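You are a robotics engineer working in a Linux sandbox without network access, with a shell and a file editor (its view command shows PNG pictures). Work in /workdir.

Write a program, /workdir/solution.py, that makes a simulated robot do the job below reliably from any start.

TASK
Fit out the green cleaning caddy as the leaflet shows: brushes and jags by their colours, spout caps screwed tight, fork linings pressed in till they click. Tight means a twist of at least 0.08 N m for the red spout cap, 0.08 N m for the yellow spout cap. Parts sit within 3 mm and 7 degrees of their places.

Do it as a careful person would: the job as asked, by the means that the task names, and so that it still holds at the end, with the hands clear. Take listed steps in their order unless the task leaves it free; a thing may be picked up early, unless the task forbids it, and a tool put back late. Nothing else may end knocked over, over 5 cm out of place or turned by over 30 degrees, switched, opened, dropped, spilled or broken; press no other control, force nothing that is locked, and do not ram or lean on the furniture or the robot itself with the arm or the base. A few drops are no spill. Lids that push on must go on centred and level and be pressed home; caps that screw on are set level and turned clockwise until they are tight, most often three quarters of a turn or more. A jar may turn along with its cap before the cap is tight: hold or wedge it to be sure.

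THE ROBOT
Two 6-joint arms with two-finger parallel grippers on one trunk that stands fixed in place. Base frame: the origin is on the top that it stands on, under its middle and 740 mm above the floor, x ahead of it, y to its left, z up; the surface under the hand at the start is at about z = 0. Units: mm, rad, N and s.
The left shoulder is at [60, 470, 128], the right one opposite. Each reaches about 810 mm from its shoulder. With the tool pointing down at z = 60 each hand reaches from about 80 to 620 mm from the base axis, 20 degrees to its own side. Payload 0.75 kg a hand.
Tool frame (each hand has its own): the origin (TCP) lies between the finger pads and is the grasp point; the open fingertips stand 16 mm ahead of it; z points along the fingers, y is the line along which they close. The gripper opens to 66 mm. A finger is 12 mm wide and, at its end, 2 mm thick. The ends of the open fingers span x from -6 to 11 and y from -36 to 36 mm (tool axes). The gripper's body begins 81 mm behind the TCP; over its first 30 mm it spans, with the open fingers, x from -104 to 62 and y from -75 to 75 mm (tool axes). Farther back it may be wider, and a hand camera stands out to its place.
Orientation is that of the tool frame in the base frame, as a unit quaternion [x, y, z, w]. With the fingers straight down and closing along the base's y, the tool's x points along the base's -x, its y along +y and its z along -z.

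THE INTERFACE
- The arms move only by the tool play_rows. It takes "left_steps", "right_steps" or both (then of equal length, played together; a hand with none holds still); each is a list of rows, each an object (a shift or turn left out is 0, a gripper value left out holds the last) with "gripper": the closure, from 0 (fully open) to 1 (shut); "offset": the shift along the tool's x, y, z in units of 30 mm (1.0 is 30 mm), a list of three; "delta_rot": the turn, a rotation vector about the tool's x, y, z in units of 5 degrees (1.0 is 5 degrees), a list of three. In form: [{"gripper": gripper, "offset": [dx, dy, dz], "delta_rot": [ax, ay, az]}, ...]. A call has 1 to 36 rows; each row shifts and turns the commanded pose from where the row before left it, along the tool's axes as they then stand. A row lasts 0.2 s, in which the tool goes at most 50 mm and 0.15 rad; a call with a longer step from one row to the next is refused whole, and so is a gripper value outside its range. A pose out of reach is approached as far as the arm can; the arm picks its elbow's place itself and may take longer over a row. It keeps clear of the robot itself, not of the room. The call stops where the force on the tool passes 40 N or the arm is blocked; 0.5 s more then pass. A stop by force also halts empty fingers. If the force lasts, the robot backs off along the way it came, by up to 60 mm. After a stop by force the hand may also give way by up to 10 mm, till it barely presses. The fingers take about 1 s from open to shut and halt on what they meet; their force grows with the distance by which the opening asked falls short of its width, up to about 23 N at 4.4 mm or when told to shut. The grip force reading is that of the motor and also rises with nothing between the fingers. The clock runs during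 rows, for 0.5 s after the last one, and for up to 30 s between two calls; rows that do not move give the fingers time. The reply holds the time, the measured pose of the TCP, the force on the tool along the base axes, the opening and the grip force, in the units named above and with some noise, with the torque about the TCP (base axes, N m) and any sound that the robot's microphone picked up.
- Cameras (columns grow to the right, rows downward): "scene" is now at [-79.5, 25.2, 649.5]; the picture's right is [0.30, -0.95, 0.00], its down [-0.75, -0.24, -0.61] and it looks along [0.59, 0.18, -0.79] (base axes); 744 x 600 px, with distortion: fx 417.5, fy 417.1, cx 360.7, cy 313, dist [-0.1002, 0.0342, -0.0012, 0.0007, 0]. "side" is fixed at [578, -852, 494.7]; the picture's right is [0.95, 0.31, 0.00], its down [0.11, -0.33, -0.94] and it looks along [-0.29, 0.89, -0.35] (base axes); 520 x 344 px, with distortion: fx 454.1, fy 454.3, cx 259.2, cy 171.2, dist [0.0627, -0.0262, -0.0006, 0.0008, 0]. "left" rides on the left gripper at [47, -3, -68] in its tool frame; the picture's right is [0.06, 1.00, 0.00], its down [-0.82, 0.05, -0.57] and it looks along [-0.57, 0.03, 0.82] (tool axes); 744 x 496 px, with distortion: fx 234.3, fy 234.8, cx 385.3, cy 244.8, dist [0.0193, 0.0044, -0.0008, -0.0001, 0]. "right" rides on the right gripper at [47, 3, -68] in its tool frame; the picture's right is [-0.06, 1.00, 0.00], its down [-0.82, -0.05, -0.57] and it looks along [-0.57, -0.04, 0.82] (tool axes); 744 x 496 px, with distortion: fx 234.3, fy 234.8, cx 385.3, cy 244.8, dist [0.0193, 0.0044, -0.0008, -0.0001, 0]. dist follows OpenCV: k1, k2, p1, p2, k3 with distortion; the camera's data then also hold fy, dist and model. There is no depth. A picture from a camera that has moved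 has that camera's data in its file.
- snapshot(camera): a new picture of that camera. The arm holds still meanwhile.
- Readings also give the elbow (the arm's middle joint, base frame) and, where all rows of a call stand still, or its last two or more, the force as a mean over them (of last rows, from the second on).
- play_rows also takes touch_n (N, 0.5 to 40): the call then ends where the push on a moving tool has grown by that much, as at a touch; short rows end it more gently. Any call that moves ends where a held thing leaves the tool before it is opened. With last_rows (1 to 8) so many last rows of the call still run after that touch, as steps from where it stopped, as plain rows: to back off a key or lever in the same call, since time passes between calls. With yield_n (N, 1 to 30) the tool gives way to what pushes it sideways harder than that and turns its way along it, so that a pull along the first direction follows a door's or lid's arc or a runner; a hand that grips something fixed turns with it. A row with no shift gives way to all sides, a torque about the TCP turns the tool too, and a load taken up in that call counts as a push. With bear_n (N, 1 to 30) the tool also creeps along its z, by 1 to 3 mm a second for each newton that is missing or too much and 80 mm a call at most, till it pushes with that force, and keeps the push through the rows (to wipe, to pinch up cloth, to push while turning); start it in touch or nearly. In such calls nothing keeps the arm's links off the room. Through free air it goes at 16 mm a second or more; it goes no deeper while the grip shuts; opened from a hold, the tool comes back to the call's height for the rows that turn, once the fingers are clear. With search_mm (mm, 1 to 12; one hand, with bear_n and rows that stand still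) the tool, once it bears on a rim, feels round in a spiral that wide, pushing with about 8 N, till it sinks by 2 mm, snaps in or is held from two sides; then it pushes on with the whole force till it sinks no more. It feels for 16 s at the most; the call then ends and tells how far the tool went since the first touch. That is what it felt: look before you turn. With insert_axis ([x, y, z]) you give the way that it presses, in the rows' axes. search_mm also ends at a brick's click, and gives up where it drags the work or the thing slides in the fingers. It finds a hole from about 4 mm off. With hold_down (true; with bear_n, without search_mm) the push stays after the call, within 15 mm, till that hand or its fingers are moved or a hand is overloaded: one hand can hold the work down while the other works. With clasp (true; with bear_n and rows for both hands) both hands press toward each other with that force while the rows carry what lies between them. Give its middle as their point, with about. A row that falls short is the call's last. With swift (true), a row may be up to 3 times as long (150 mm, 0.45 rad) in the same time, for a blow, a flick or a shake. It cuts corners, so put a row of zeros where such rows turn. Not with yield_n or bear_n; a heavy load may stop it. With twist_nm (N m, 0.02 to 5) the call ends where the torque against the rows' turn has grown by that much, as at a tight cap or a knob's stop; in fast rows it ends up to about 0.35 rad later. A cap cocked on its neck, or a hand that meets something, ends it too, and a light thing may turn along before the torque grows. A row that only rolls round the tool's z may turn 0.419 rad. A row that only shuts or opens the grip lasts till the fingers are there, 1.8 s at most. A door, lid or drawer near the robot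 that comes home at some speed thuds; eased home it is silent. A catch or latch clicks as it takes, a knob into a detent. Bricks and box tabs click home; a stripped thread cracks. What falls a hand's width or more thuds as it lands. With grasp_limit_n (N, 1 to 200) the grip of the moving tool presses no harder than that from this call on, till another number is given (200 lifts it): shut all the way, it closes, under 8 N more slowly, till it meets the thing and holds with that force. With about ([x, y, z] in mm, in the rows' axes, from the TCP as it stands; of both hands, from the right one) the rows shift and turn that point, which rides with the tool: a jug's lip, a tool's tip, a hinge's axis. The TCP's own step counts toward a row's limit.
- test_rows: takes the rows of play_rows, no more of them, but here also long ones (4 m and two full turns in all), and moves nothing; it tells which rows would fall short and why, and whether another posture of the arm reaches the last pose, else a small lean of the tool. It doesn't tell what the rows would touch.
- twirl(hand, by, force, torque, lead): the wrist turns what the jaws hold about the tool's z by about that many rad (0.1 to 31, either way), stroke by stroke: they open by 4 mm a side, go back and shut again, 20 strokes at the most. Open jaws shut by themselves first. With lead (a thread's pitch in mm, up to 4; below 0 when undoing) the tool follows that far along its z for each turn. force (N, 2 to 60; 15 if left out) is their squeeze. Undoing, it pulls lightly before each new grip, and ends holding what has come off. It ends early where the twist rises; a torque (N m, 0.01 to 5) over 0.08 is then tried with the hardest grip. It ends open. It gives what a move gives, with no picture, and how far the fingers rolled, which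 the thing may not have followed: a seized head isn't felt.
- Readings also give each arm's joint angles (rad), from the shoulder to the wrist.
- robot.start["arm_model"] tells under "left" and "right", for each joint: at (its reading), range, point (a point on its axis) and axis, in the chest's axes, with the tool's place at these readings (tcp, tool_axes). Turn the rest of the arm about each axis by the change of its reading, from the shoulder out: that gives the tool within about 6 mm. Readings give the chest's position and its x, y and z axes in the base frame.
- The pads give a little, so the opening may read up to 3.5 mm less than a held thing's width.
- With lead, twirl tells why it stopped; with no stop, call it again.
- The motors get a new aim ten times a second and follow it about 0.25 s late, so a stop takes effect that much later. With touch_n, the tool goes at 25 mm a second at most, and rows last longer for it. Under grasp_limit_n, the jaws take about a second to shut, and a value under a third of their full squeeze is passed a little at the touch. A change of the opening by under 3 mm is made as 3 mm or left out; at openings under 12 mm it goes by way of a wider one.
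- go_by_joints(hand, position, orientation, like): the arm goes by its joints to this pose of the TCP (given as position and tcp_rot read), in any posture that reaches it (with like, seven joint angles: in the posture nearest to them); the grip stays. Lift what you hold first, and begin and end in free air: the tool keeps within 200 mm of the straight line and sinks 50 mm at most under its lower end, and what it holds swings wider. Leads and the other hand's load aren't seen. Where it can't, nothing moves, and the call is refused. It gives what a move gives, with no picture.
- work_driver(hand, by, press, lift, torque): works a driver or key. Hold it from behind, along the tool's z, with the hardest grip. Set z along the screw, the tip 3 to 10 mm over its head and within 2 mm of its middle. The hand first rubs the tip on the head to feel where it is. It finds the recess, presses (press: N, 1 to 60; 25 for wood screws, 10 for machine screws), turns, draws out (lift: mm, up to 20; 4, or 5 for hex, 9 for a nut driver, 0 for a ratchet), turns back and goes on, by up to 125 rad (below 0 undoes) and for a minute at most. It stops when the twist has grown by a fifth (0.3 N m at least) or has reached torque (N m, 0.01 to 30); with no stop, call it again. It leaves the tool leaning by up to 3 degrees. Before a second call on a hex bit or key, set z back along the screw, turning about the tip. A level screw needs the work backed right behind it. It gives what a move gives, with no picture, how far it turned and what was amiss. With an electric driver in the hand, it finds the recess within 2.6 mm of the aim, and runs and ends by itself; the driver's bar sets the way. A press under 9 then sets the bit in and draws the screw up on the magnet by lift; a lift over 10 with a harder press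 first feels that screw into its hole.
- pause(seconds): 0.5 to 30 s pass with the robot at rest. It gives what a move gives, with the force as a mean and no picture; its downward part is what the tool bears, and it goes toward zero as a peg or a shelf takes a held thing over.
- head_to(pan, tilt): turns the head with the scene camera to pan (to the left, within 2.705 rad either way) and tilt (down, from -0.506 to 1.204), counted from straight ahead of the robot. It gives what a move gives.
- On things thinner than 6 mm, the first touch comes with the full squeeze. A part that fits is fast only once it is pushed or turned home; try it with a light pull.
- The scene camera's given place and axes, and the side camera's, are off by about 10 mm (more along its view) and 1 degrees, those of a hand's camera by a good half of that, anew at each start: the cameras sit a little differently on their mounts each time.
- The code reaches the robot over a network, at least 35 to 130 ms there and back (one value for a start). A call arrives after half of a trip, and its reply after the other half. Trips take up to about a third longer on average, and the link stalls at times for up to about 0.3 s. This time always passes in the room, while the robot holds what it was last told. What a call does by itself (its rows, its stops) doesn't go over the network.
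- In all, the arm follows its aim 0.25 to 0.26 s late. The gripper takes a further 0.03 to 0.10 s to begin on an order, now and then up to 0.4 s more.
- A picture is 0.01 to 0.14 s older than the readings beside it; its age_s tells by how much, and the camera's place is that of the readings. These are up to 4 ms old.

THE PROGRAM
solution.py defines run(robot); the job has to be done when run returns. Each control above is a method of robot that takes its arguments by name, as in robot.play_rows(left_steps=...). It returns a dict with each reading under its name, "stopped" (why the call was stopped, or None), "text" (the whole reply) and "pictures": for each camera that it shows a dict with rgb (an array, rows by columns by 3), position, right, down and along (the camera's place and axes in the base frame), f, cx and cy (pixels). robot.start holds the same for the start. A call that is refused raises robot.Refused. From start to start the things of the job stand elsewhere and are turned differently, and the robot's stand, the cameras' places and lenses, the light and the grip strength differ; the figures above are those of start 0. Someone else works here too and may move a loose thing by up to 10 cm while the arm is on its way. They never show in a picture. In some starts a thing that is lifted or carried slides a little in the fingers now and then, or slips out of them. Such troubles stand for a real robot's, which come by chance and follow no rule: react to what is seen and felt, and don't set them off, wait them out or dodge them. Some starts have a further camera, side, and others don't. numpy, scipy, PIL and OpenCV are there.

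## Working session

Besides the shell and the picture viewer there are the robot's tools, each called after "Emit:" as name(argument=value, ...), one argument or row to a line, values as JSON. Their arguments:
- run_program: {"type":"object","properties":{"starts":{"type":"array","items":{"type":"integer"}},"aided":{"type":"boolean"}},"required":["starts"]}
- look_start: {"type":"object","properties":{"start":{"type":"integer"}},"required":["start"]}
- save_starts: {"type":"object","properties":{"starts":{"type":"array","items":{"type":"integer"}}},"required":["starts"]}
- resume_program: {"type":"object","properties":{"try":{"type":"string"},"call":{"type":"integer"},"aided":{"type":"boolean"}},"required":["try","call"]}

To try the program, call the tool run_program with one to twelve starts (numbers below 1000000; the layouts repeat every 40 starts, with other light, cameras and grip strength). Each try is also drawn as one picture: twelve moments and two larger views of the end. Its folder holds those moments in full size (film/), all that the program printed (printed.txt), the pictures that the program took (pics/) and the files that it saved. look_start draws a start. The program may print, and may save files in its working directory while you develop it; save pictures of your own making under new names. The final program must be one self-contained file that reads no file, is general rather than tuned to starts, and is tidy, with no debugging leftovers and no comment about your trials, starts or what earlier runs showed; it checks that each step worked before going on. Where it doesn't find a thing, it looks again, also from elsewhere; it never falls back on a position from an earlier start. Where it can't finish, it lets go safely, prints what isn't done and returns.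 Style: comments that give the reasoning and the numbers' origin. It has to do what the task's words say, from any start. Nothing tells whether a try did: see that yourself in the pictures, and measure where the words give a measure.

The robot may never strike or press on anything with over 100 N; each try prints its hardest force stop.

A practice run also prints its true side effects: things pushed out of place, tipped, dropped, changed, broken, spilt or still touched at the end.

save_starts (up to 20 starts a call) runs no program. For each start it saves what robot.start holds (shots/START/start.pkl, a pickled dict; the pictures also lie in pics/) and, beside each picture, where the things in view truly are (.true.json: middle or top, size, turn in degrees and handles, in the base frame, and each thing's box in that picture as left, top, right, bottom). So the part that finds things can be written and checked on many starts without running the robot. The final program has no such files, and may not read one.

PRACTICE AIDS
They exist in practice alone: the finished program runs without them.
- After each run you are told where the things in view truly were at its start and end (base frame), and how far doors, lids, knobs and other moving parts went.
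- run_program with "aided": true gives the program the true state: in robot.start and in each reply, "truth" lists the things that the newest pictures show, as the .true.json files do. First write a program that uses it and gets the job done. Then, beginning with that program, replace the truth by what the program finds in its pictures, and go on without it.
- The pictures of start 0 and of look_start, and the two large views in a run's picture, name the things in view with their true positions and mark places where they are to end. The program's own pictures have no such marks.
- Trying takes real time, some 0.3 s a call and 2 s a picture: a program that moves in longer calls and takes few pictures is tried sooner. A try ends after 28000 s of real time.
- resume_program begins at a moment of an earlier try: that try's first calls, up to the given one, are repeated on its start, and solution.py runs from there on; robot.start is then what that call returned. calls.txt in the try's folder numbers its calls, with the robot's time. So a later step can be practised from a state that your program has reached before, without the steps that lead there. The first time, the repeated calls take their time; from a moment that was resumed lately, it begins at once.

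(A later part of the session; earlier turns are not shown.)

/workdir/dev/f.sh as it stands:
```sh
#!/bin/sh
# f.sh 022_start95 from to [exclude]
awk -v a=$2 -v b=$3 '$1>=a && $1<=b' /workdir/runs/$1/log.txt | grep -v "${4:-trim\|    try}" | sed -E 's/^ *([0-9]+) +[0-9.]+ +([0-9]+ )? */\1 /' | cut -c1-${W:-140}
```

```bash
cd /workdir; cat src/50_arms.py src/80_bench.py
```

```text
# ======================================================================================
# One arm: its readings, its moves and its camera
# ======================================================================================


STANDOFF = 45.0  # the fingers come at a part, and leave it, along their own axis from this far


def pose_of(position, quaternion):
    T = shift(*position)
    T[:3, :3] = Rotation.from_quat(quaternion).as_matrix()
    return T


def eased(count):
    """Fractions of a move, row by row, that start and end gently."""
    speeds = np.minimum(np.minimum(np.arange(count), np.arange(count)[::-1]) + 1.0, 3)
    return np.cumsum(speeds) / speeds.sum()


class Arm:
    """Poses and joint angles handed to an Arm are true ones: it allows for the errors of its readings."""

    ROW_MM, ROW_RAD = 44.0, 0.13  # within a row's limits, with room for the lead
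    MOST_ROWS = 36

    def __init__(self, robot, hand):
        self.robot, self.hand = robot, hand
        self.set_errors(np.zeros(14))
        self.bias = np.zeros(6)  # the lead that this arm has turned out to need beyond lead()
        self.held, self.pinch = None, None  # the part in the fingers, and how they have it
        self.grip = self.taken = None  # its pose in the tool's frame: as last seen, and as it was taken or last slid
        self.strained = False  # the part has been pushed since it was taken
        self.adrift = True  # the motors' aim is not known exactly
        self.sounds = ""  # what the microphone has picked up during this arm's calls
        self.barred = []  # joint angles that the robot has refused, or that no way led to
        self.trail = []  # the stops of its last route
        self.read(robot.start)
        self.aim = forward(hand, self.q)
        self.told_mount = inv(self.aim) @ View(robot.start["pictures"][hand]).camera
        self.mount, self.mounted = self.told_mount, False

    def read(self, reply):
        """Takes the readings; the pose's digits sharpen the joint angles, which come in mrad."""
        self.reply = reply
        q = np.delete(reply[self.hand + "_joint angles"], 2) * JOINT_SIGNS[self.hand]
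        told = pose_of(reply[self.hand + "_position"], reply[self.hand + "_tcp_rot"])
        weight = 0.0003 / np.array([0.08] * 3 + [0.0006] * 3)
        J = jacobian(self.hand, q) * weight[:, None]
        self.q = q + np.linalg.solve(J.T @ J + np.eye(6), J.T @ (difference(told, forward(self.hand, q)) * weight))
        self.width = reply[self.hand + "_grip_width"]
        self.force = np.array(reply[self.hand + "_contact_force"])

    def set_errors(self, errors):
        """The joints' zero errors, the shift and tilt of the arm's foot, and the shift of its hand."""
        foot = shift(*SHOULDER[self.hand])
        self.offset, self.base, self.tip = errors[:6], foot @ step(np.r_[errors[6:11], 0]) @ inv(foot), shift(*errors[11:])
        self.trim = np.eye(4)  # what is left of the errors in the posture of the latest picture

    def forward(self, joints):
        return self.base @ forward(self.hand, joints) @ self.tip @ self.trim

    def inverse(self, tool):
        return inverse(self.hand, inv(self.base) @ tool @ inv(self.tip @ self.trim))

    @property
    def joints(self):
        return self.q + self.offset

    @property
    def tool(self):
        return self.forward(self.joints)

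    def camera(self, q):
        return self.forward(q + self.offset) @ self.mount

    def call(self, control, **arguments):
        reply = getattr(self.robot, control)(**arguments)
        self.read(reply)
        self.sounds += reply.get("heard") or ""
        if reply["stopped"] or "out of reach" in reply["text"]:
            self.aim, self.adrift = forward(self.hand, self.q), True  # a stop leaves the arm aiming about where it is
        return reply

    def rows(self, rows, **options):
        return self.call("play_rows", **{self.hand + "_steps": rows}, **options)

    def play(self, aims, still=0, **options):
        """Takes the motors' aim through these poses; returns the last reply."""
        rows, passed, start = [], [], self.aim
        for aim in aims:
            v = unstep(inv(self.aim) @ aim)
            count = int(max(np.linalg.norm(v[:3]) / 49, np.linalg.norm(v[3:]) / 0.148)) + 1
            for k in range(count):
                row = unstep(inv(step(v * k / count)) @ step(v * (k + 1) / count))
                rows.append({"offset": (row[:3] / 30).tolist(), "delta_rot": (row[3:] / (5 * DEG)).tolist()})
            passed += [aim] * count
            self.aim = aim
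        passed += [self.aim] * still
        rows += [{} for _ in range(still)]
        for first in range(0, len(rows), self.MOST_ROWS):
            batch = rows[first:first + self.MOST_ROWS]
            # A row that falls short would put all later rows off course, so longer moves are tested first.
            verdict = self.robot.test_rows(**{self.hand + "_steps": batch})["text"] if len(batch) > 4 else ""
            if "fall short" in verdict:
                note("SHORT", verdict)  # DEV
                self.barred.append(inverse(self.hand, passed[first + int(re.search(r"row (\d+)", verdict).group(1)) - 1]) + self.offset)
                self.aim, self.adrift = passed[first - 1] if first else start, True
                raise Setback("the arm can't go that way")
            reply = self.rows(batch, **options)
            if reply["stopped"]:
                break
        return reply

    def follow(self, path, learn=0.4, **options):
        """Moves through true joint angles, one set a row, and takes a share of its miss into the bias."""
        aims, last, heading = [], self.joints, np.zeros(6)
        for q in path:
            heading = np.clip(heading + (q - last) / 0.002, -1, 1)
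            aims.append(forward(self.hand, q - self.offset + lead(q, heading) + self.bias))
            last = q
        reply = self.play(aims, **options)
        if not reply["stopped"]:
            self.bias = np.clip(self.bias + learn * np.clip(last - self.joints, -0.012, 0.012), -0.03, 0.03)
        return reply

    def paced(self, path, row_mm):
        """Joint angles row by row along a finely given path."""
        tools = forward(self.hand, path)
        turned = np.einsum("nij,nij->n", tools[1:, :3, :3], tools[:-1, :3, :3])
        cost = np.maximum(np.linalg.norm(np.diff(tools[:, :3, 3], axis=0), axis=1) / row_mm,
                          np.arccos(np.clip((turned - 1) / 2, -1, 1)) / (self.ROW_RAD * min(1, row_mm / 15)))
        run = np.r_[0, np.cumsum(cost + 1e-9)]
        count = int(np.ceil(run[-1] + min(2, run[-1])))
        return np.array([np.interp(eased(count) * run[-1], run, joint) for joint in path.T]).T

    def line(self, target, row_mm=20.0, **options):
        """Moves the tool straight to a pose."""
        if self.adrift:
            self.anchor()
        here = self.tool
        way = difference(target, here)
        path = self.inverse(np.array([nudged(here, way * s) for s in np.linspace(0, 1, 25)]))
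        if np.isnan(path).any():
            raise Setback("a pose is out of reach")
        return self.follow(self.paced(path, row_mm), **options)

    def travel(self, stops):
        """Moves through sets of joint angles, easing off at each."""
        self.trail = stops
        legs = [self.paced(np.linspace(a, b, 30), self.ROW_MM) for a, b in zip(stops, stops[1:])]
        return self.follow(np.vstack(legs))

    def settle(self, target, within=1.0, point=(0, 0, 0), tries=4):
        """Repeats a short move until a point of the tool has come that close to where it belongs."""
        for _ in range(tries):
            if np.linalg.norm(apply(self.tool, point) - apply(target, point)) < within:
                return
            self.follow([self.inverse(target)], still=1)

    def approach(self, target, touch_n):
        """Moves straight to a pose among other things, gently, with a pause to correct the aim."""
        way = difference(target, self.tool)
        reply = self.line(nudged(target, -way * 8 / max(8, np.linalg.norm(way[:3]))), 5, touch_n=touch_n)
        return reply if reply["stopped"] else self.line(target, 3, touch_n=touch_n)

    def withdraw(self, start):
        """Backs off along the fingers from about this pose, as far as the joints allow."""
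        tools = np.array([start @ shift(0, 0, -back) for back in np.linspace(STANDOFF, 0, 6)])
        self.line(tools[in_range(self.hand, self.inverse(tools), 0.02).argmax()], 10)

    def wipe(self, tools):
        """Moves through poses, one a row, whatever stands in the way: the soft joints give about 1 mm for each newton."""
        path = self.inverse(np.array(tools))
        if np.isnan(path).any():
            raise Setback("a pose is out of reach")
        self.follow(path, learn=0)

    def yielding(self, point):
        """How a point of the tool gives way for each mm that a push from below lifts it."""
        levers = np.array([apply(self.forward(self.joints + change), point) for change in np.eye(6) / 1000]) - apply(self.tool, point)
        way = levers.T @ (levers[:, 2] / JOINT_STIFFNESS)
        return way / way[2]

    def press(self, force, **options):
        """Bears straight down, whichever way the tool leans."""
        reply = self.rows([{}] * 6, bear_n=force, insert_axis=(-self.tool[2, :3]).tolist(), **options)
        self.adrift = True
        return reply

    def anchor(self):
        """Has the arm stay where it is, pushing on nothing. Rows only add to the aim, so it drifts after stops."""
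        self.aim, self.adrift = forward(self.hand, self.q + lead(self.q, 0) + self.bias), False
        self.call("go_by_joints", hand=self.hand, position=self.aim[:3, 3].tolist(),
                  orientation=Rotation.from_matrix(self.aim[:3, :3]).as_quat().tolist(),
                  like=np.insert(self.q * JOINT_SIGNS[self.hand], 2, 0).tolist())

    def open_to(self, width, **options):
        return self.rows([{"gripper": float(np.clip(1 - width / FULL_OPENING, 0, 1))}], **options)

    def look(self):
        """A picture from the hand's camera, placed where that camera truly is."""
        view = View(self.robot.snapshot(camera=self.hand)["pictures"][self.hand])
        q = inverse(self.hand, view.camera @ inv(self.told_mount))
        if np.abs(q - self.q).max() < 0.05:
            self.q = q  # the picture's pose is newer and finer than the last readings
        self.trim = np.eye(4)
        view.arm, view.q, view.camera = self, self.q, self.camera(self.q)
        view.blockers = [(fingers(round(self.width)), inv(self.mount))]
        return view

    def calibrate_mount(self, view):
        """Finds how the camera sits on the hand from the outline of the open fingers."""
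        solid = finger_lines(FULL_OPENING)
        view.camera, view.blockers = self.told_mount, []
        outline = Outline(view, solid, np.eye(4), limit=80)
        brightness = np.log(cv2.GaussianBlur(view.rgb.astype(np.float32).mean(2), (0, 0), 1.5) + 10)
        points, best = apply(inv(view.camera), outline.points), np.zeros(3)
        for pitch, count in (((2, 2, 3), 8), ((0.7, 0.7, 1), 3)):
            grid = best + np.array(list(itertools.product(range(-count, count + 1), repeat=3))) * pitch
            uv = view.pixels(points - grid[:, None])
            inner, outer = (view.sample(uv + side * outline.across, brightness) for side in (4, -4))
            best = grid[np.clip(inner - outer, -0.7, 0.7).mean(1).argmin()]  # dark inside, light outside
        view.camera = camera = view.camera @ shift(*best)
        fit = Fit([view], solid, lambda x: camera @ step(x) @ inv(camera), [3] * 3 + [0.01] * 3, reaches=(8, 6, 4, 3))
        note("mount", "%.2f" % fit.support, unstep(inv(self.told_mount) @ inv(fit.pose) @ camera))  # DEV
        if fit.support > 0.55:
            self.mount, self.mounted = inv(fit.pose) @ camera, True
        view.camera, view.blockers = self.tool @ self.mount, [(fingers(round(self.width)), inv(self.mount))]
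# ======================================================================================
# Moving the hands about and looking over the bench
# ======================================================================================

class Bench:
    # Spots (bench frame) whose pictures together cover the mat and the table round it.
    SPOTS = [(60, -330), (230, -320), (-140, -300), (-150, -80), (130, -80), (130, 80), (-150, 150), (0, 310), (150, 350), (0, 0)]

    def __init__(self, robot):
        self.robot = robot
        self.arms = {hand: Arm(robot, hand) for hand in HANDS}
        self.world = None

    def go(self, arm, target):
        """Takes a hand to a pose by a clear way, with the other one out of it."""
        for other in self.arms.values():
            if other is not arm:
                self.rest(other)
        self.travel(arm, target)

    def rest(self, arm):
        home = shift(300, 0.9 * SHOULDER[arm.hand][1] - 20, 270) @ DOWN
        if apart(arm.tool, home)[0] > 90:
            self.travel(arm, home)

    def travel(self, arm, target):
        if arm.adrift:
            arm.anchor()
        body = gripper(round(arm.width))
        if arm.held:
            body = Solid(body.pieces + arm.held.kind.solid.moved(arm.grip).pieces)
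        reply = arm.travel(route(self.world, arm, target, body))
        self.check_hold(arm)
        if reply["stopped"]:
            raise Setback("the arm was stopped on its way")

    def check_hold(self, arm):
        """The fingers run together when a part leaves them."""
        if arm.held and arm.width + arm.pinch.taper < max(0.5 * arm.pinch.width, arm.pinch.width - 12):
            part, arm.held = arm.held, None
            part.last_seen = np.r_[arm.tool[:2, 3], MAT]
            raise Setback(f"the {part.kind.name} slipped out of the fingers")

    def look(self, arm, about=()):
        """A picture, and all that it tells about the arm, what it holds and the parts other than these."""
        view = self.world.prepare(arm.look())
        if self.world.surveyed:
            self.world.trim(view)
            if arm.held:
                self.world.refit_grip(view)
            self.world.review(view, about)
        return view

    def look_at(self, target, distance, eyes=(), about=()):
        """A picture of a spot, by whichever hand has the best view unlike those from these eyes."""
        choices = [(cost + 3 * sum(angle_between(eye - target, used - target) < 30 * DEG for used in eyes), arm, tool)
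                   for arm in self.arms.values() for cost, tool, eye in viewpoints(self.world, arm, target, distance, about)]
        for _, arm, tool in sorted(choices, key=lambda choice: choice[0])[:3]:
            with contextlib.suppress(Setback):
                self.go(arm, tool)
                if arm.width < FULL_OPENING - 3:
                    arm.open_to(FULL_OPENING)
                return self.look(arm, about)
        return None

    def survey(self):
        """Finds the caddy, calibrates both arms on it and finds the parts."""
        caddy = find_caddy(self.robot.start["pictures"]["scene"])
        for pan in (0.3, 0.8, -0.2, -0.7, 0.3):
            if caddy is None:
                self.robot.head_to(pan=pan, tilt=0.95)
                caddy = find_caddy(self.robot.snapshot(camera="scene")["pictures"]["scene"])
        if caddy is None:
            raise Setback("the caddy is nowhere to be seen")
        world = self.world = World(Survey(self.arms, caddy), list(leaflet()))
        views = [view for arm in self.arms.values() for view in self.calibrate(arm)]
        for view in self.sweep(170, []):
            world.survey.sight(view)
            views.append(view)
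        for view in views:
            view.camera = view.arm.camera(view.q)
            world.prepare(view)
        note("survey", len(world.survey.sightings), pose_text(truth_caddy() @ inv(world.caddy)))  # DEV
        world.detect(views, world.parts)
        eyes = [view.eye for view in views]
        for view in self.sweep(120, eyes) if world.lost() else ():
            views = views[-15:] + [view]
            world.detect([view], world.lost())
            if not world.lost():
                break
        world.detect(views, world.lost())
        world.surveyed = True

    def calibrate(self, arm):
        """Views the caddy from postures that differ as much as they can, until six views have told."""
        survey, views, used = self.world.survey, [], []
        corners = apply(self.world.caddy, CADDY.corners[::3])
        tools = np.array([tool for y in (-330, -220, -110, 0, 110) for distance in (130, 200)
                          for cost, tool, _ in viewpoints(self.world, arm, apply(self.world.caddy, (0, y, DECK)), distance) if cost < 6])
        seen = np.einsum("nij,kj->nki", inv(tools @ arm.mount), np.c_[corners, np.ones(len(corners))])
        in_picture = ((np.abs(seen[..., 0]) < 1.4 * seen[..., 2]) & (np.abs(seen[..., 1] + 0.3 * seen[..., 2]) < 0.65 * seen[..., 2])).mean(1)
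        costs = 6 * (1 - in_picture) + np.linalg.norm(seen[..., :3], axis=2).mean(1) / 80 + posture_cost(arm, tools)
        q = arm.inverse(tools)
        for _ in range(12):
            novelty = np.min([np.linalg.norm((q - other) * (1, 1, 1, 1.5, 1.5, 0.6), axis=1) for other in used], axis=0) if used else 0
            k = np.argmin(costs + 0.2 * np.abs(q - arm.joints).max(1) - 2 * np.minimum(novelty, 1.3) + (0 if used else 8 * tools[:, 2, 2]))
            costs[k] = np.inf
            with contextlib.suppress(Setback):
                self.go(arm, tools[k])
                views.append(arm.look())
                if not arm.mounted:
                    arm.calibrate_mount(views[-1])
                used.append(q[k])
                survey.sight(views[-1])
            if survey.count(arm) == 6:
                return views
        raise Setback(f"the {arm.hand} hand's camera can't make out the caddy")

    def sweep(self, distance, eyes, spots=None):
        """Pictures of the whole bench, one by one, taken from other sides than these eyes."""
        for spot in spots or self.SPOTS:
            view = self.look_at(apply(self.world.bench, (*spot, 30)), distance, eyes)
            if view:
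                eyes.append(view.eye)
                yield view

    def find(self, part):
        """Looks for a lost part: round where it was last, then further and further off."""
        last, eyes, views = apply(inv(self.world.bench), part.last_seen)[:2], [], []
        spots = [last, last] + sorted(self.SPOTS, key=lambda spot: np.linalg.norm(last - spot))
        for view in itertools.chain(self.sweep(170, eyes, spots), self.sweep(110, eyes, spots)):
            views = views[-3:] + [view]
            self.world.detect(views, self.world.lost())
            if part.pose is not None:
                return
        raise Setback(f"the {part.kind.name} can't be found")
```

```bash
cd /workdir; cat src/47_kinds.py; cd dev; W=170 ./f.sh 031_start149 600 660 'xxxx' | cut -c1-190
```

```text
# ======================================================================================
# The kinds of part: how they can lie, how they can be held, and where each one belongs
# ======================================================================================

ROUND = 24  # a round part counts as having this many equal turns
UPRIGHT, ON_SIDE, UPSIDE_DOWN, FLAT = np.eye(4), rot_y(90 * DEG), rot_y(180 * DEG), rot_x(90 * DEG)

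# The pads meet a part at `point`, closing along `axis`. `pad` is the spot of the pads that
# lies there, in the tool's frame; they carry best at their middle, 6 mm from their ends.
# On a cone they may shut further than its `width`, by its `taper`.
Pinch = collections.namedtuple("Pinch", "point axis width cost pad taper", defaults=(0.0, (3, 0, 10), 0.0))
NOT_TO_FIT = 6.0  # the cost of a pinch that will only do to get a part out of a corner


class Kind:
    """`rests` are the ways it may be found, and `parks` those in which it is safe to put it down.

    `key` is the colour that gives it away; it may stand `sunk` deep in one of the holders' `sockets`.
    The jaws come at it `spare` mm wider than it is. A `slender` part swings easily in the fingers,
    and a `soft` one is flattened by them. Let go within `glide` mm of its seat, it goes home by itself.
    """

    def __init__(self, name, solid, symmetry, key, parks, rests, pinches, sockets=(), sunk=0.0, slender=False, soft=False, glide=4.0):
        self.name, self.solid, self.key, self.sockets, self.sunk = name, solid, key, sockets, sunk
        self.slender, self.soft, self.glide = slender, soft, glide
        self.spare = 14.0 if slender else 22.0
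        self.drop = 4.0 if slender else 0.0  # how far over its seat it is let go, to keep the fingers off its host
        self.parks, self.rests, self.pinches = parks, parks + rests, pinches
        self.turns = np.array([rot_z(2 * np.pi * k / symmetry) for k in range(symmetry)])

    def yawed(self, rest):
        """The rest at every 15 degrees of yaw that makes a difference."""
        count = ROUND // len(self.turns) if abs(rest[2, 2]) > 0.99 else ROUND
        return [rot_z(2 * np.pi * k / ROUND) @ rest for k in range(count)]

    def laid(self, orientation, xy, level):
        """The pose with this orientation that has its middle over xy and rests on a level."""
        middle = apply(orientation, self.solid.centre)
        foot = apply(orientation, self.solid.corners)[:, 2].min()
        return shift(xy[0] - middle[0], xy[1] - middle[1], level - foot) @ orientation

    def squeezed(self, pinch, width):
        """Its shape between fingers that stand so far apart."""
        squash = np.diag(np.r_[1 - (1 - width / pinch.width) * np.abs(pinch.axis), 1])
        return self.solid.moved(shift(*pinch.point) @ squash @ inv(shift(*pinch.point))) if self.soft else self.solid

    def spun_like(self, pose, other):
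        """The pose turned about the part's own axis, as far as its symmetry allows, to be most like another."""
        M, pitch = pose[:3, :3].T @ other[:3, :3], 2 * np.pi / len(self.turns)
        angle = np.arctan2(M[1, 0] - M[0, 1], M[0, 0] + M[1, 1])
        return pose @ rot_z(angle if len(self.turns) == ROUND else round(angle / pitch) * pitch)

    def key_area(self):
        """The key colour's area in a picture: on average a body shows a quarter of its surface."""
        keyed = self.solid.skin[2] == COLOURS.index(self.key)
        return keyed.sum() / 600 * sum(piece.hull.area for piece in self.solid.pieces) / 4

    def key_heights(self):
        """How high over its support the key colour may show; heights close together count as one."""
        points, _, colours = self.solid.skin
        keyed = points[colours == COLOURS.index(self.key)]
        heights = sorted(np.percentile(apply(self.laid(rest, (0, 0), 0), keyed)[:, 2], 65) for rest in self.rests)
        return heights[:1] + heights[-1:] if heights[-1] - heights[0] > 20 else [np.mean(heights)]

    def grasps(self):
        """Pinches from every 15 degrees round the closing line that leave the hand clear of the part."""
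        grasps = []
        for pinch in self.pinches:
            across = turn(swing(EY, pinch.axis)) @ DOWN
            flips = (0, np.pi) if len(self.turns) == 1 or pinch.axis[2] else (0,)  # else a turn of the part does it
            tools = np.array([shift(*pinch.point) @ across @ rot_y(lean) @ rot_z(flip) @ inv(shift(*pinch.pad))
                              for lean in np.arange(24) * 15 * DEG for flip in flips])
            clear = gripper(pinch.width + 4).gaps(tools, [(self.solid, np.eye(4))], 5) > 0.7
            grasps += [Grasp(tool, pinch) for tool in tools[clear]]
        return grasps


Grasp = collections.namedtuple("Grasp", "tool pinch")  # the tool's pose in the part's frame


def bottle_kind(name, colour, key, half, shoulder, top, label_half, bands):
    pinches = [Pinch((0, 0, shoulder * 0.5), EY, 2 * half), Pinch((0, 0, shoulder * 0.75), EY, 2 * half, 0.2),
               Pinch((0, 0, 12), EY, 2 * half, 2.0), Pinch((0, 0, shoulder - 8), EY, 2 * half, 1.5),
               Pinch((0, 0, 7), EY, 2 * half, NOT_TO_FIT)]
    pinches += [Pinch((0, 0, top - 6), rot_z(angle * DEG)[:3, 1], 19.4, 3.0) for angle in (0, 30, 60)]
    # Lying crosswise at the end of the arm's reach, it can only be had by the neck, from a slant.
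    pinches += [Pinch((0, 0, top - 4), rot_z(angle * DEG)[:3, 1], 19.4, 2 * NOT_TO_FIT, (3, 0, 12)) for angle in (30, 45, 60)]
    return Kind(name, bottle_shape(colour, half, shoulder, top, label_half, bands), 4, key, [UPRIGHT, ON_SIDE], [], pinches)


def cap_kind(colour):
    pinches = [Pinch((0, 0, 10), EY, 26.7), Pinch((0, 0, 28), EY, 6.7, NOT_TO_FIT, (3, 0, 13)),
               Pinch((10.5, 0, 8.7), EZ, 17.4, NOT_TO_FIT, (3, 0, 14))]
    return Kind(colour + " cap", cap_shape(colour), ROUND, colour, [UPRIGHT, ON_SIDE], [rot_y(117 * DEG)], pinches)


def rod_kind(colour, name, head, solid):
    # Only pads that cover most of the collar keep a rod from swinging when its foot is pushed.
    pinches = [Pinch((0, 0, 20), EY, 9.0, 0.0, (3, 0, 12)), Pinch((0, 0, 20), EY, 9.0, 1.5, (3, 0, 14))]
    spots = {6: 4.6, 45: 2 * head, solid.corners[:, 2].max() - 12: 2 * head}  # along a wall, only one end may be free
    pinches += [Pinch((0, 0, z), EY, width, NOT_TO_FIT, (3, 0, 14)) for z, width in spots.items()]
    return Kind(f"{colour} {name}", solid, ROUND, colour, [rot_y(88 * DEG)], [UPRIGHT], pinches, RACK_SOCKETS, 14, slender=True, glide=8)


BLOCK = Kind("tip block", block_shape(), 1, "yellow", [UPRIGHT, FLAT, inv(FLAT)], [ON_SIDE, inv(ON_SIDE), UPSIDE_DOWN],
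             [Pinch((0, 0, 32), EX, 56), Pinch((0, 0, 20), EX, 56, 0.3), Pinch((0, 0, 20), EZ, 40, 0.3),
              Pinch((0, 26, 32), EX, 56, 4.0), Pinch((0, -26, 32), EX, 56, 4.0)])
GUIDE = Kind("brass guide", guide_shape(), ROUND, "brass", [UPRIGHT, rot_y(102 * DEG)], [rot_y(87 * DEG)],
             [Pinch((0, 0, 11), EY, 19.6), Pinch((0, 0, 17), EY, 19.6, NOT_TO_FIT, (3, 0, 14), 6)], glide=14.5)
TIN = Kind("patch tin", tin_shape(), ROUND, "blue", [UPRIGHT, ON_SIDE], [UPSIDE_DOWN],
           [Pinch((0, 0, 24), EY, 50.2), Pinch((0, 0, 15), EY, 50, 0.2)])
JAGS = {colour: rod_kind(colour, "jag", head, rod_shape(colour, 2, 36.4, head, 53, 57, "brass"))
        for colour, head in (("red", 2.5), ("yellow", 3.2), ("blue", 4.4))}
BRUSHES = {colour: rod_kind(colour, "brush", head, rod_shape(colour, 0.9, 32, head, 73.5, 75, "copper"))
           for colour, head in (("red", 2.7), ("yellow", 3.5), ("blue", 4.3))}
SOLVENT = bottle_kind("solvent bottle", "brown", "brown", 22, 72.3, 86, 17, (("pale", 32.3, 51.4), ("red", 51.4, 57.5)))
OIL = bottle_kind("oil bottle", "pale", "yellow", 17, 66.3, 80, 13, (("yellow", 46.4, 51.1),))
RED_CAP, YELLOW_CAP = cap_kind("red"), cap_kind("yellow")
HANDLE = Kind("rod handle", handle_shape(), ROUND, "walnut", [ON_SIDE], [],
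              [Pinch((0, 0, 69), EY, 24), Pinch((0, 0, 85), EY, 24, 0.6)], [HANDLE_SOCKET], 22)
FORK = Kind("fork", fork_shape(), 2, "black", [FLAT, UPRIGHT], [],
            [Pinch((0, 0, z), EY, 16, (z - 62) / 40) for z in (62, 76, 83, 90)] +
            [Pinch((34, 0, 118), EX, 16, 3.0), Pinch((0, 0, 70), EX, 61, NOT_TO_FIT)],
            FORK_SOCKETS, 23)
LINING = Kind("fork lining", lining_shape(), 2, "orange", [UPRIGHT, FLAT], [ON_SIDE, UPSIDE_DOWN],
              [Pinch((0, 0, 14), EY, 25), Pinch((0, 0, 21), EX, 50.2), Pinch((0, 0, 32), EX, 50.2, 0.6)] +
              [Pinch((x, 8, 21.6), EZ, 43.2, NOT_TO_FIT) for x in (21, -21)], soft=True)

# A place is a pose in its host's frame. The host is the caddy (None) or the part in an earlier
# place, and `depth` is how far the part travels in it.
Place = collections.namedtuple("Place", "name kind host pose depth fix", defaults=(None,))


def leaflet():
    """The places in the leaflet's order."""
    yield Place("tip block", BLOCK, None, shift(-32, 75, DECK - 20), 20)
    yield Place("brass guide", GUIDE, None, shift(42, 45, DECK), PIN_TOP - DECK)
    yield Place("patch tin", TIN, None, shift(-36, -28, DECK - 14), 14)
    for row, kinds in ((-15, JAGS), (15, BRUSHES)):
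        for y, colour in ((35, "red"), (0, "yellow"), (-35, "blue")):
            yield Place(kinds[colour].name, kinds[colour], "tip block", shift(row, y, 26.2), 13.8)
    yield Place("solvent bottle", SOLVENT, None, shift(38, -40, DECK - 24), 24)
    yield Place("oil bottle", OIL, None, shift(-30, -102, DECK - 24), 24)
    yield Place("red cap", RED_CAP, "solvent bottle", shift(0, 0, 78.8), 7.2, "screw")
    yield Place("yellow cap", YELLOW_CAP, "oil bottle", shift(0, 0, 72.8), 7.2, "screw")
    yield Place("rod handle", HANDLE, None, shift(42, 105, DECK - 22), 22)
    for name, y in (("left fork", 162), ("right fork", -162)):
        yield Place(name, FORK, None, shift(0, y, END_TOP - 42), 42)
    for side in ("left", "right"):
        yield Place(side + " lining", LINING, side + " fork", shift(0, 0, 100), 31.4, "click")


CAP_PITCH, THREAD = 3.0, 12.4  # mm a turn, and rad from the thread's start to its end: just short of two turns
CAP_OPENING = 49.0  # 11 mm to spare on each side of a cap
TIGHT = 0.08  # N m, as the task asks
CAP_TWIST = 0.15  # well over that, since the twist is reckoned from the motors, but short of where the pads slip
602 feel r0.0 level 7.9 [0.02 0.88 7.76] [ 1.3 -0.9  2.1]
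603 feel r0.0 level 6.2 [-0.01  0.61  6.35] [-0.7  3.9  0.1]
604 feel r0.0 level 2.7 [ 0.35 -0.08  3.71] [0.  0.7 1.4]
605 feel r0.0 level 0.4 [0.09 0.85 0.22] [ 0.4 -1.6  0.8]
606 feel r0.0 level -2.5 [ 0.12  0.38 -0.07] [-0.7  4.2  2.8]
607 feel r1.0 level -3.0 [-0.12  0.3  -0.26] [-0.9  1.   6. ]
607 down True [-0.1 0.3 -0.3 | -0.0 -0.5 0.0] [-0.9  1.   6. ]
609 released [0.4 -0.5 0.1 | 0.1 0.2 0.1]
612 trim 0.82 295 [0.51 0.18 0.7 ] [0.02 0.21 0.02] 0.03
612 inspect 0.92 [-0.8 1.4 -0.9 | 0.3 -0.2 2.8] (280.3,189.1,110.5 t0.2 a-81 y77.9)
616 trim 0.99 280 [ 0.74 -0.22 -0.06] [ 0.07  0.01 -0.09] -0.01
616 inspect 0.87 [-1.6 0.1 0.1 | -0.5 0.0 -0.5] (279.5,188.0,111.4 t0.6 a64 y0.2)
616 host 0.71 77 [ 0.53 -0.79 -0.01] [ 0.34  0.   -0.02]
619 twirl 4.99 3 [1.3 -0.3 -1.6 | -0.2 0.7 -105.9] [0.01, -0.01, -0.01] 40.9 
624 twirl 4.99 3 [0.7 -0.8 -1.1 | -0.5 0.6 -105.5] [0.08, 0.02, -0.03] 41.4 
630 STOP twirl the twist at the wrist rose to the torque asked for
630 twirl 2.72 4 [0.4 1.0 -0.4 | -0.2 0.1 11.4] [0.03, 0.02, -0.04] 41.4 
635 trim 0.96 384 [ 0.64 -0.16  0.42] [ 0.08  0.05 -0.06] 0.02
635 inspect 0.51 [0.6 0.0 -0.4 | 1.2 -1.1 -5.6] (281.8,186.1,111.0 t1.7 a-124 y-4.9)
635 inspect 0.56 [0.4 0.6 2.3 | 6.1 0.9 -11.3] (282.1,184.9,113.5 t6.5 a-85 y-10.8)
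635 confirm yellow cap 0.64 (272.9,193.0,120.8 t1.6 a-53 y-8.8)
635 straighten [-8.71  6.63  9.51]
641 STOP play_rows stopped in row 1 (left hand): the held thing left the tool; the commanded pose is now the measured one
649 ===== rod handle
649 pick rod handle left 1.5 (407.7,-99.3,94.2 t45.0 a-76 y-76.6) (0, 0, 69) 46.0 skew0
653 trim 0.00 0 [0. 0. 0.] [0. 0. 0.] 0.00
653 confirm rod handle 0.93 (411.6,-108.2,71.1 t0.6 a76 y-3.7) err 1.6,-3.2,0.1 t0
653 together 3 0.91 (411.1,-106.3,71.3 t0.4 a85 y-0.3) err 1.1,-1.3,0.3 t0
653 pick rod handle left 0.5 (408.3,-100.8,94.4 t45.4 a-75 y-75.5) (0, 0, 69) 46.0 skew0
658 at part [-0.6 1.2 0.1 | 0.1 -0.1 -0.0]
659 trim 0.00 0 [0. 0. 0.] [0. 0. 0.] 0.00
659 confirm rod handle 0.83 (410.7,-105.0,71.5 t1.6 a95 y6.5) err 0.7,0.0,0.5 t0
659 together 3 0.89 (410.8,-105.3,71.7 t0.3 a72 y11.2) err 0.8,-0.3,0.7 t0
659 shifted [0.4 0.0 -1.0 | 0.0 0.1 -0.0]
```

```bash
cd /workdir; for r in runs/031_*; do awk '/===== (red|yellow)/{f=1} /===== (carry )?handle/{f=0} f&&/inspect|twirl|=====|straighten/' $r/log.txt | cut -c1-150; done | head -150
```

```text
 219  295.5    42 ===== red jag
 264  349.4    45   inspect 0.78 [-1.2 0.7 1.7 | -0.0 0.2 0.8] (262.4,300.3,78.5 t0.2 a-29 y0.7) err -1.6,0.3,1.5 t0
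 264  349.4    45 ===== yellow jag
 297  384.8    47   inspect 0.81 [0.4 0.5 0.8 | 0.2 -0.0 11.8] (263.9,265.6,77.6 t0.6 a-34 y-77.9) err -0.1,0.6,0.6 t0
 297  384.8    47 ===== blue jag
 329  422.8    49   inspect 0.93 [0.5 -0.1 1.7 | -0.4 -0.5 2.1] (264.5,229.4,77.8 t0.3 a-58 y122.0) err 0.5,-0.6,0.8 t0
 329  422.8    49 ===== red brush
 360  458.6    51   inspect 0.80 [-0.2 -0.9 0.6 | -0.3 -0.6 1.9] (293.5,299.3,86.1 t0.1 a-54 y-28.1) err -0.5,0.3,0.1 t0
 360  458.6    51 ===== yellow brush
 391  492.5    53   inspect 0.77 [-0.2 0.8 0.5 | 0.6 0.5 2.1] (294.3,263.5,85.8 t1.5 a-58 y122.1) err 0.3,-0.5,-0.2 t0
 391  492.5    53 ===== blue brush
 423  532.1    55   inspect 0.77 [-0.1 0.3 2.9 | 0.4 0.8 8.3] (294.8,228.4,87.7 t1.6 a-33 y157.7) err 0.8,-0.6,1.7 t0
 423  532.1    55 ===== solvent bottle
 462  582.4    61   inspect 0.86 [0.1 1.0 -1.1 | -0.7 -0.1 -0.0] (348.0,151.5,59.9 t0.7 a96 y90.0) err 0.0,1.5,-1.1 t0
 462  582.4    61 ===== oil bottle
 541  688.2    77   inspect 0.88 [0.4 -0.2 -1.8 | 0.1 0.3 -0.2] (280.6,87.8,56.2 t0.3 a-17 y-0.2) err 0.6,0.8,-1.8 t0
 541  688.2    77 ===== red cap
 609  783.1    90   inspect 0.94 [-0.8 1.1 -0.1 | -0.7 0.2 -1.2] (348.0,150.8,116.7 t0.7 a50 y44.2)
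 613  789.7    90   inspect 0.90 [-1.5 0.8 0.7 | -0.4 -0.5 -0.4] (347.1,150.3,117.4 t0.3 a132 y89.3)
 618  814.3    90   twirl 4.99 3 [-2.0 -1.0 -1.8 | -0.5 -0.4 -105.4] [-0.09, -0.06, 0.02] 40.5 
 622  841.5    90   twirl 4.99 3 [0.3 -2.6 -0.2 | 0.2 -0.1 -105.1] [0.01, 0.04, 0.01] 41.3 
 630  879.4 STOP twirl the twist at the wrist rose to the torque asked for
 630  879.4    90   twirl 3.11 4 [-0.2 -1.0 -2.9 | -0.5 -0.4 -1.2] [0.0, -0.01, -0.01] 40.9 
 635  883.1    90   inspect 0.71 [-1.7 0.8 -0.0 | 2.0 2.5 -0.9] (347.7,150.4,116.7 t3.3 a-37 y88.2)
 635  883.1    90 ===== yellow cap
 676  936.2    95   inspect 0.81 [1.1 -0.9 -0.8 | -0.7 0.1 2.6] (280.9,86.5,109.9 t0.5 a51 y-72.5)
 680  941.7    96   inspect 0.92 [0.7 0.7 0.1 | -0.5 -0.2 -3.6] (280.4,88.0,110.9 t0.2 a83 y-4.1)
 683  964.8    96   twirl 4.99 3 [1.7 -1.3 -2.1 | 0.7 0.7 -105.3] [0.08, 0.09, 0.05] 40.7 
 689  993.9    96   twirl 4.99 3 [-1.5 -1.6 -1.5 | 0.2 -0.3 -105.9] [-0.01, -0.02, -0.03] 41.4 
 697 1031.7 STOP twirl the twist at the wrist rose to the torque asked for
 697 1031.7    96   twirl 3.04 4 [-0.5 -0.7 0.8 | 0.3 0.1 -1.4] [-0.12, -0.12, -0.03] 41.4 
 702 1035.5    96   inspect 0.66 [-0.8 1.1 1.3 | 1.7 -0.0 -5.4] (279.9,88.2,111.8 t2.0 a-82 y-5.5)
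 702 1035.5    96   inspect 0.84 [-0.7 0.9 -5.3 | 2.9 2.7 -7.1] (280.9,87.6,105.2 t4.4 a-48 y-7.3)
 702 1035.5    96 ===== rod handle
 739 1080.2   100   inspect 0.89 [0.8 -0.7 -0.2 | 0.0 0.1 1.4] (352.9,294.3,74.8 t0.1 a-41 y-59.0) err -0.1,-0.7,-0.2 t0
 739 1080.2   100 ===== left fork
 781 1124.5   101   inspect 0.83 [-1.5 0.3 -0.0 | -0.1 0.4 0.0] (309.0,352.5,90.1 t0.4 a16 y0.0) err -1.0,0.5,0.1 t0
 781 1124.5   101 ===== right fork
 821 1169.6   102   inspect 0.77 [-0.9 0.8 -0.6 | 0.7 0.6 -0.1] (309.9,28.0,89.5 t0.9 a-46 y179.9) err -0.1,1.0,-0.5 t0
 821 1169.6   102 ===== left lining
 924 1309.3   112 ===== right lining
 201  245.7    26 ===== red jag
 231  278.0    28   inspect 0.70 [-0.3 -0.8 0.3 | -0.7 1.0 10.8] (263.0,399.6,76.6 t1.1 a48 y-4.3) err -1.0,-0.4,-0.4 t0
 231  278.0    28 ===== yellow jag
 262  313.2    30   inspect 0.93 [0.1 -0.2 0.9 | 0.2 0.6 6.1] (263.9,364.5,76.9 t0.5 a-25 y141.7) err -0.1,-0.5,-0.1 t0
 262  313.2    30 ===== blue jag
 296  354.0    31   inspect 0.90 [0.5 -0.4 0.8 | 0.1 0.1 -2.6] (264.2,329.1,76.8 t0.3 a-104 y-138.1) err 0.2,0.1,-0.2 t0
 296  354.0    31 ===== red brush
 325  386.2    33   inspect 0.77 [0.2 -0.2 1.6 | 0.1 -0.1 1.0] (293.8,399.3,87.1 t0.2 a-170 y30.9) err -0.2,-0.7,1.1 t0
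 325  386.2    33 ===== yellow brush
 355  419.6    35   inspect 0.78 [0.7 -0.3 2.4 | 1.2 0.4 1.7] (294.8,363.6,87.7 t1.2 a-45 y136.5) err 1.8,-1.4,1.7 t0
 355  419.6    35 ===== blue brush
 385  457.9    37   inspect 0.71 [1.2 -0.4 1.1 | -0.0 -0.2 -6.7] (294.8,329.1,86.5 t0.4 a28 y128.4) err 1.8,0.1,0.5 t0
 385  457.9    37 ===== solvent bottle
 423  506.3    42   inspect 0.85 [0.3 0.3 -1.8 | 0.1 1.0 0.1] (349.0,250.2,59.2 t1.0 a-3 y0.1) err 1.0,0.2,-1.8 t0
 423  506.3    42 ===== oil bottle
 459  548.9    48   inspect 0.91 [0.7 -0.3 -1.9 | -0.1 1.5 0.5] (281.8,187.8,56.1 t1.5 a3 y0.5) err 1.8,-0.2,-1.9 t0
 459  548.9    48 ===== red cap
 490  588.2    52   inspect 0.91 [1.5 1.4 0.1 | 2.6 -3.2 4.5] (348.4,250.4,116.8 t4.2 a-139 y49.5)
 494  594.0    53   inspect 0.87 [0.4 0.4 -0.1 | -0.2 -0.1 2.6] (348.3,250.5,116.7 t0.2 a111 y2.6)
 498  617.3    53   twirl 4.99 3 [0.1 -2.6 -2.4 | 0.1 -0.3 -105.6] [0.01, 0.09, 0.02] 40.9 
 506  648.4    53   twirl 4.99 3 [0.5 -1.6 -2.1 | -0.0 0.2 -105.3] [0.04, 0.09, -0.01] 41.2 
 512  674.7 STOP twirl the twist at the wrist rose to the torque asked for
 512  674.7    53   twirl 1.89 3 [-0.4 -0.2 -2.2 | 0.4 -0.5 -100.5] [0.03, 0.0, 0.03] 41.2 
 517  678.4    53   inspect 0.84 [0.3 0.0 -1.7 | 0.4 0.1 -1.6] (348.8,250.8,114.8 t0.1 a-35 y-1.3)
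 524  702.3 STOP twirl the twist at the wrist rose to the torque asked for
 524  702.3    53   twirl 0.09 2 [-1.3 0.2 -0.6 | 0.0 0.1 -12.5] [0.01, 0.06, -0.02] 41.2 
 529  706.2    53   inspect 0.72 [-1.1 1.3 -0.9 | 1.2 2.3 -8.3] (347.6,250.6,115.2 t2.6 a-30 y-7.4)
 529  706.2    53   inspect 0.87 [-0.6 0.9 -3.0 | -0.7 -0.4 -6.4] (347.3,250.9,113.1 t0.8 a115 y-5.5)
 529  706.2    53 ===== yellow cap
 591  784.2    59   inspect 0.99 [-0.4 -0.5 -0.3 | 2.8 -0.7 -13.2] (280.2,188.5,109.9 t2.0 a-101 y61.5)
 595  791.0    59   inspect 0.84 [-0.9 -2.3 0.3 | -0.5 0.5 -7.6] (280.2,187.9,110.5 t1.7 a50 y-6.5)
 599  814.7    59   twirl 4.99 3 [-1.2 0.0 -2.1 | -0.2 -0.9 -105.2] [0.03, -0.01, 0.01] 39.9 
 603  841.8    59   twirl 4.99 3 [-0.3 0.0 -0.2 | 0.2 -0.0 -105.5] [0.05, -0.05, -0.06] 41.2 
 608  876.9 STOP twirl the twist at the wrist rose to the torque asked for
 608  876.9    59   twirl 3.12 4 [0.7 -0.1 -1.4 | -0.3 -0.4 -1.8] [0.0, 0.04, 0.02] 41.2 
 613  880.8    59   inspect 0.84 [-0.2 0.5 -4.6 | 1.1 0.9 3.5] (280.1,188.1,105.6 t1.3 a-29 y4.3)
 613  880.8    59 ===== rod handle
 650  924.1    62   inspect 0.86 [1.0 -1.6 0.6 | 0.3 0.4 -2.0] (353.4,393.1,75.6 t0.5 a-38 y102.9) err 0.4,-0.9,0.6 t0
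 650  924.1    62 ===== left fork
 690  967.1    63   inspect 0.77 [1.1 -0.7 -0.5 | -0.7 -0.6 -0.0] (310.3,452.1,89.6 t0.9 a129 y-0.0) err 0.3,-0.9,-0.4 t0
 690  967.1    63 ===== right fork
 732 1013.1    65   inspect 0.91 [3.2 0.7 -1.3 | 0.3 -0.3 0.5] (312.9,128.3,88.8 t0.4 a-131 y0.5) err 2.9,0.3,-1.2 t0
 732 1013.1    65 ===== left lining
 800 1100.5    73 ===== right lining
 174  217.2    22 ===== red jag
 204  248.5    24   inspect 0.79 [-0.9 0.3 -0.0 | -0.6 -0.4 -0.1] (262.5,400.2,76.6 t0.5 a153 y-14.7) err 0.5,0.2,-0.4 t0
 204  248.5    24 ===== yellow jag
 236  283.2    26   inspect 0.88 [0.3 0.2 0.3 | -0.4 -0.0 -3.3] (263.0,364.9,76.7 t0.3 a-160 y-122.9) err 0.0,-0.1,-0.3 t0
 236  283.2    26 ===== blue jag
 267  318.1    28   inspect 0.84 [-0.7 -0.2 1.8 | -0.3 0.3 -0.2] (263.0,330.3,78.2 t0.3 a11 y60.0) err -0.0,-0.7,1.2 t0
 267  318.1    28 ===== red brush
 298  354.2    30   inspect 0.82 [1.2 0.5 0.8 | -0.2 0.1 3.0] (294.3,401.2,86.4 t0.0 a-134 y-162.0) err 0.3,0.2,0.4 t0
 298  354.2    30 ===== yellow brush
 332  396.1    32   inspect 0.79 [0.9 -0.3 1.7 | 0.4 0.8 -1.0] (294.6,364.4,87.0 t0.8 a-49 y133.9) err 1.6,-0.6,1.0 t0
 332  396.1    32 ===== blue brush
 364  437.5    34   inspect 0.84 [0.4 -0.5 1.9 | 0.5 1.1 2.8] (294.4,329.5,87.1 t1.1 a-42 y137.3) err 0.4,-0.5,1.1 t0
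 364  437.5    34 ===== solvent bottle
 402  483.0    35   inspect 0.87 [0.0 -0.2 -1.6 | -0.1 1.2 -0.1] (348.9,249.9,59.4 t1.2 a4 y-0.1) err 0.9,-0.1,-1.6 t0
 402  483.0    35 ===== oil bottle
 469  558.6    41   inspect 0.90 [-0.1 0.8 -3.0 | 0.1 0.4 0.1] (280.2,188.8,55.0 t0.4 a-9 y0.1) err 0.2,-0.2,-3.0 t0
 469  558.6    41 ===== red cap
 526  624.2    48   inspect 0.95 [1.3 2.3 0.6 | -0.5 0.3 2.6] (348.8,249.9,116.9 t1.0 a-94 y-117.5) FAR
 530  630.6    48   inspect 0.80 [0.2 2.6 0.9 | 0.9 -0.8 2.1] (347.4,249.8,117.2 t2.6 a-116 y2.8) FAR
 534  654.7    49   twirl 4.99 3 [1.3 -1.9 -0.7 | 0.3 0.7 -105.1] [-0.09, -0.09, 0.03] 41.0 
 538  681.1    49   twirl 4.99 3 [-1.1 -0.1 -2.2 | -0.4 -0.3 -105.2] [-0.07, -0.09, -0.02] 41.0 
 543  716.5 STOP twirl the twist at the wrist rose to the torque asked for
 543  716.5    49   twirl 3.11 4 [0.7 -1.0 -1.8 | -0.7 -0.5 -7.2] [0.02, 0.05, -0.01] 41.0 
 548  720.4    49   inspect 0.76 [-1.4 0.9 -1.5 | 1.1 2.4 9.8] (347.5,250.4,114.5 t3.0 a-35 y10.2) FAR
 548  720.4    49 ===== yellow cap
 602  795.1    58   inspect 0.91 [1.3 -0.1 -0.9 | 0.4 2.5 -4.3] (280.6,188.6,110.0 t1.9 a-10 y160.6)
 606  802.0    58   inspect 0.87 [2.0 -0.5 -0.7 | 0.1 0.3 3.6] (280.6,188.3,110.2 t0.3 a-176 y4.4)
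 609  825.1    58   twirl 4.99 3 [1.9 -3.4 -3.0 | 0.9 0.2 -105.3] [0.04, 0.09, 0.02] 41.4 
 617  856.0    58   twirl 4.99 3 [-0.1 -0.9 0.2 | -0.1 -0.1 -105.2] [0.1, 0.04, -0.03] 41.0 
 622  890.8 STOP twirl the twist at the wrist rose to the torque asked for
 622  890.8    58   twirl 3.47 4 [0.7 -1.3 -1.2 | -0.8 -0.4 -17.2] [0.02, 0.06, 0.04] 41.0 
 627  894.6    58   inspect 0.89 [-1.2 0.5 -2.5 | -0.2 0.5 -1.9] (279.2,189.4,108.5 t0.5 a42 y-1.1)
 627  894.6    58 ===== rod handle
 665  939.9    61   inspect 0.85 [1.1 -2.6 1.0 | 0.8 0.5 0.9] (353.6,391.6,76.0 t0.9 a-59 y105.9) err 0.6,-3.4,1.0 t0
 665  939.9    61 ===== left fork
 706  982.5    62   inspect 0.87 [0.6 0.4 -0.9 | -0.1 -0.4 0.1] (310.1,452.6,89.2 t0.4 a162 y0.1) err 0.1,0.6,-0.8 t0
 706  982.5    62 ===== right fork
 748 1027.1    63   inspect 0.89 [0.2 0.5 -0.8 | 0.1 -0.4 -0.1] (309.7,128.4,89.3 t0.4 a-167 y-0.1) err -0.3,-0.6,-0.7 t0
 748 1027.1    63 ===== left lining
 818 1110.5    68 ===== right lining
 233  300.8    37 ===== red jag
 263  334.6    39   inspect 0.79 [-2.0 -1.5 2.6 | -0.2 0.3 0.8] (260.9,298.3,78.7 t0.3 a5 y15.7) err -3.1,-0.7,1.7 t0
 263  334.6    39 ===== yellow jag
 293  368.2    40   inspect 0.85 [0.5 1.0 -0.4 | 0.9 -0.1 4.8] (264.5,264.6,75.9 t1.2 a-81 y65.6) err 0.5,0.6,-1.1 t0
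 293  368.2    40 ===== blue jag
 322  402.9    42   inspect 0.88 [-0.1 -0.6 1.8 | -0.3 -0.0 -1.2] (263.6,228.8,77.9 t0.2 a-57 y119.1) err 0.6,-1.2,0.9 t0
 322  402.9    42 ===== red brush
 354  441.4    44   inspect 0.80 [-0.5 0.8 0.9 | -0.6 0.1 1.6] (293.2,299.9,86.2 t0.4 a-40 y-28.2) err -0.8,-0.1,0.2 t0
 354  441.4    44 ===== yellow brush
 386  480.9    47   inspect 0.82 [1.7 -1.1 2.5 | 0.2 0.5 1.2] (295.2,263.1,87.5 t1.2 a-27 y151.6) err 1.2,-0.9,1.5 t0
 386  480.9    47 ===== blue brush
 418  523.2    49   inspect 0.80 [1.4 -0.8 2.6 | 0.3 0.9 -1.0] (295.2,228.2,87.4 t1.5 a-24 y149.3) err 1.2,-0.8,1.4 t0
 418  523.2    49 ===== solvent bottle
 463  590.3    55   inspect 0.72 [-0.6 -0.6 0.3 | 0.0 0.6 0.4] (347.8,149.4,61.3 t0.6 a-2 y0.4) err -0.2,-0.6,0.3 t0
 463  590.3    55 ===== oil bottle
 510  645.8    61   inspect 0.90 [1.8 -0.3 -2.4 | 0.2 0.7 0.2] (282.3,87.5,55.6 t0.7 a-16 y0.2) err 1.3,0.5,-2.4 t0
 510  645.8    61 ===== red cap
 556  705.5    66   inspect 0.88 [1.3 -0.2 -0.2 | -0.3 0.4 5.9] (349.4,149.9,116.6 t0.5 a42 y-144.4)
 560  712.1    67   inspect 0.91 [-0.6 0.1 1.1 | -0.5 -0.0 2.5] (347.4,150.2,117.9 t0.5 a94 y2.5)
 565  742.0    67   twirl 4.99 3 [-3.2 -1.5 -4.5 | 0.1 -0.2 -104.5] [0.06, 0.11, 0.02] 61.2 
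 573  773.5    67   twirl 4.99 3 [-1.2 0.1 -1.2 | -0.5 0.1 -105.9] [0.05, 0.08, 0.02] 41.0 
 577  806.5 STOP twirl the twist at the wrist rose to the torque asked for
 577  806.5    67   twirl 2.72 4 [0.3 -0.6 -0.7 | 0.1 -0.2 10.8] [-0.07, -0.01, 0.01] 41.3 
 582  810.6    67   inspect 0.71 [-1.6 1.1 1.1 | 1.2 1.4 -0.1] (346.6,150.7,117.5 t1.7 a-40 y-0.1)
 582  810.6    67   inspect 0.83 [-0.6 0.3 -3.3 | -0.7 -1.0 4.0] (346.8,150.6,113.1 t1.3 a145 y4.0)
```

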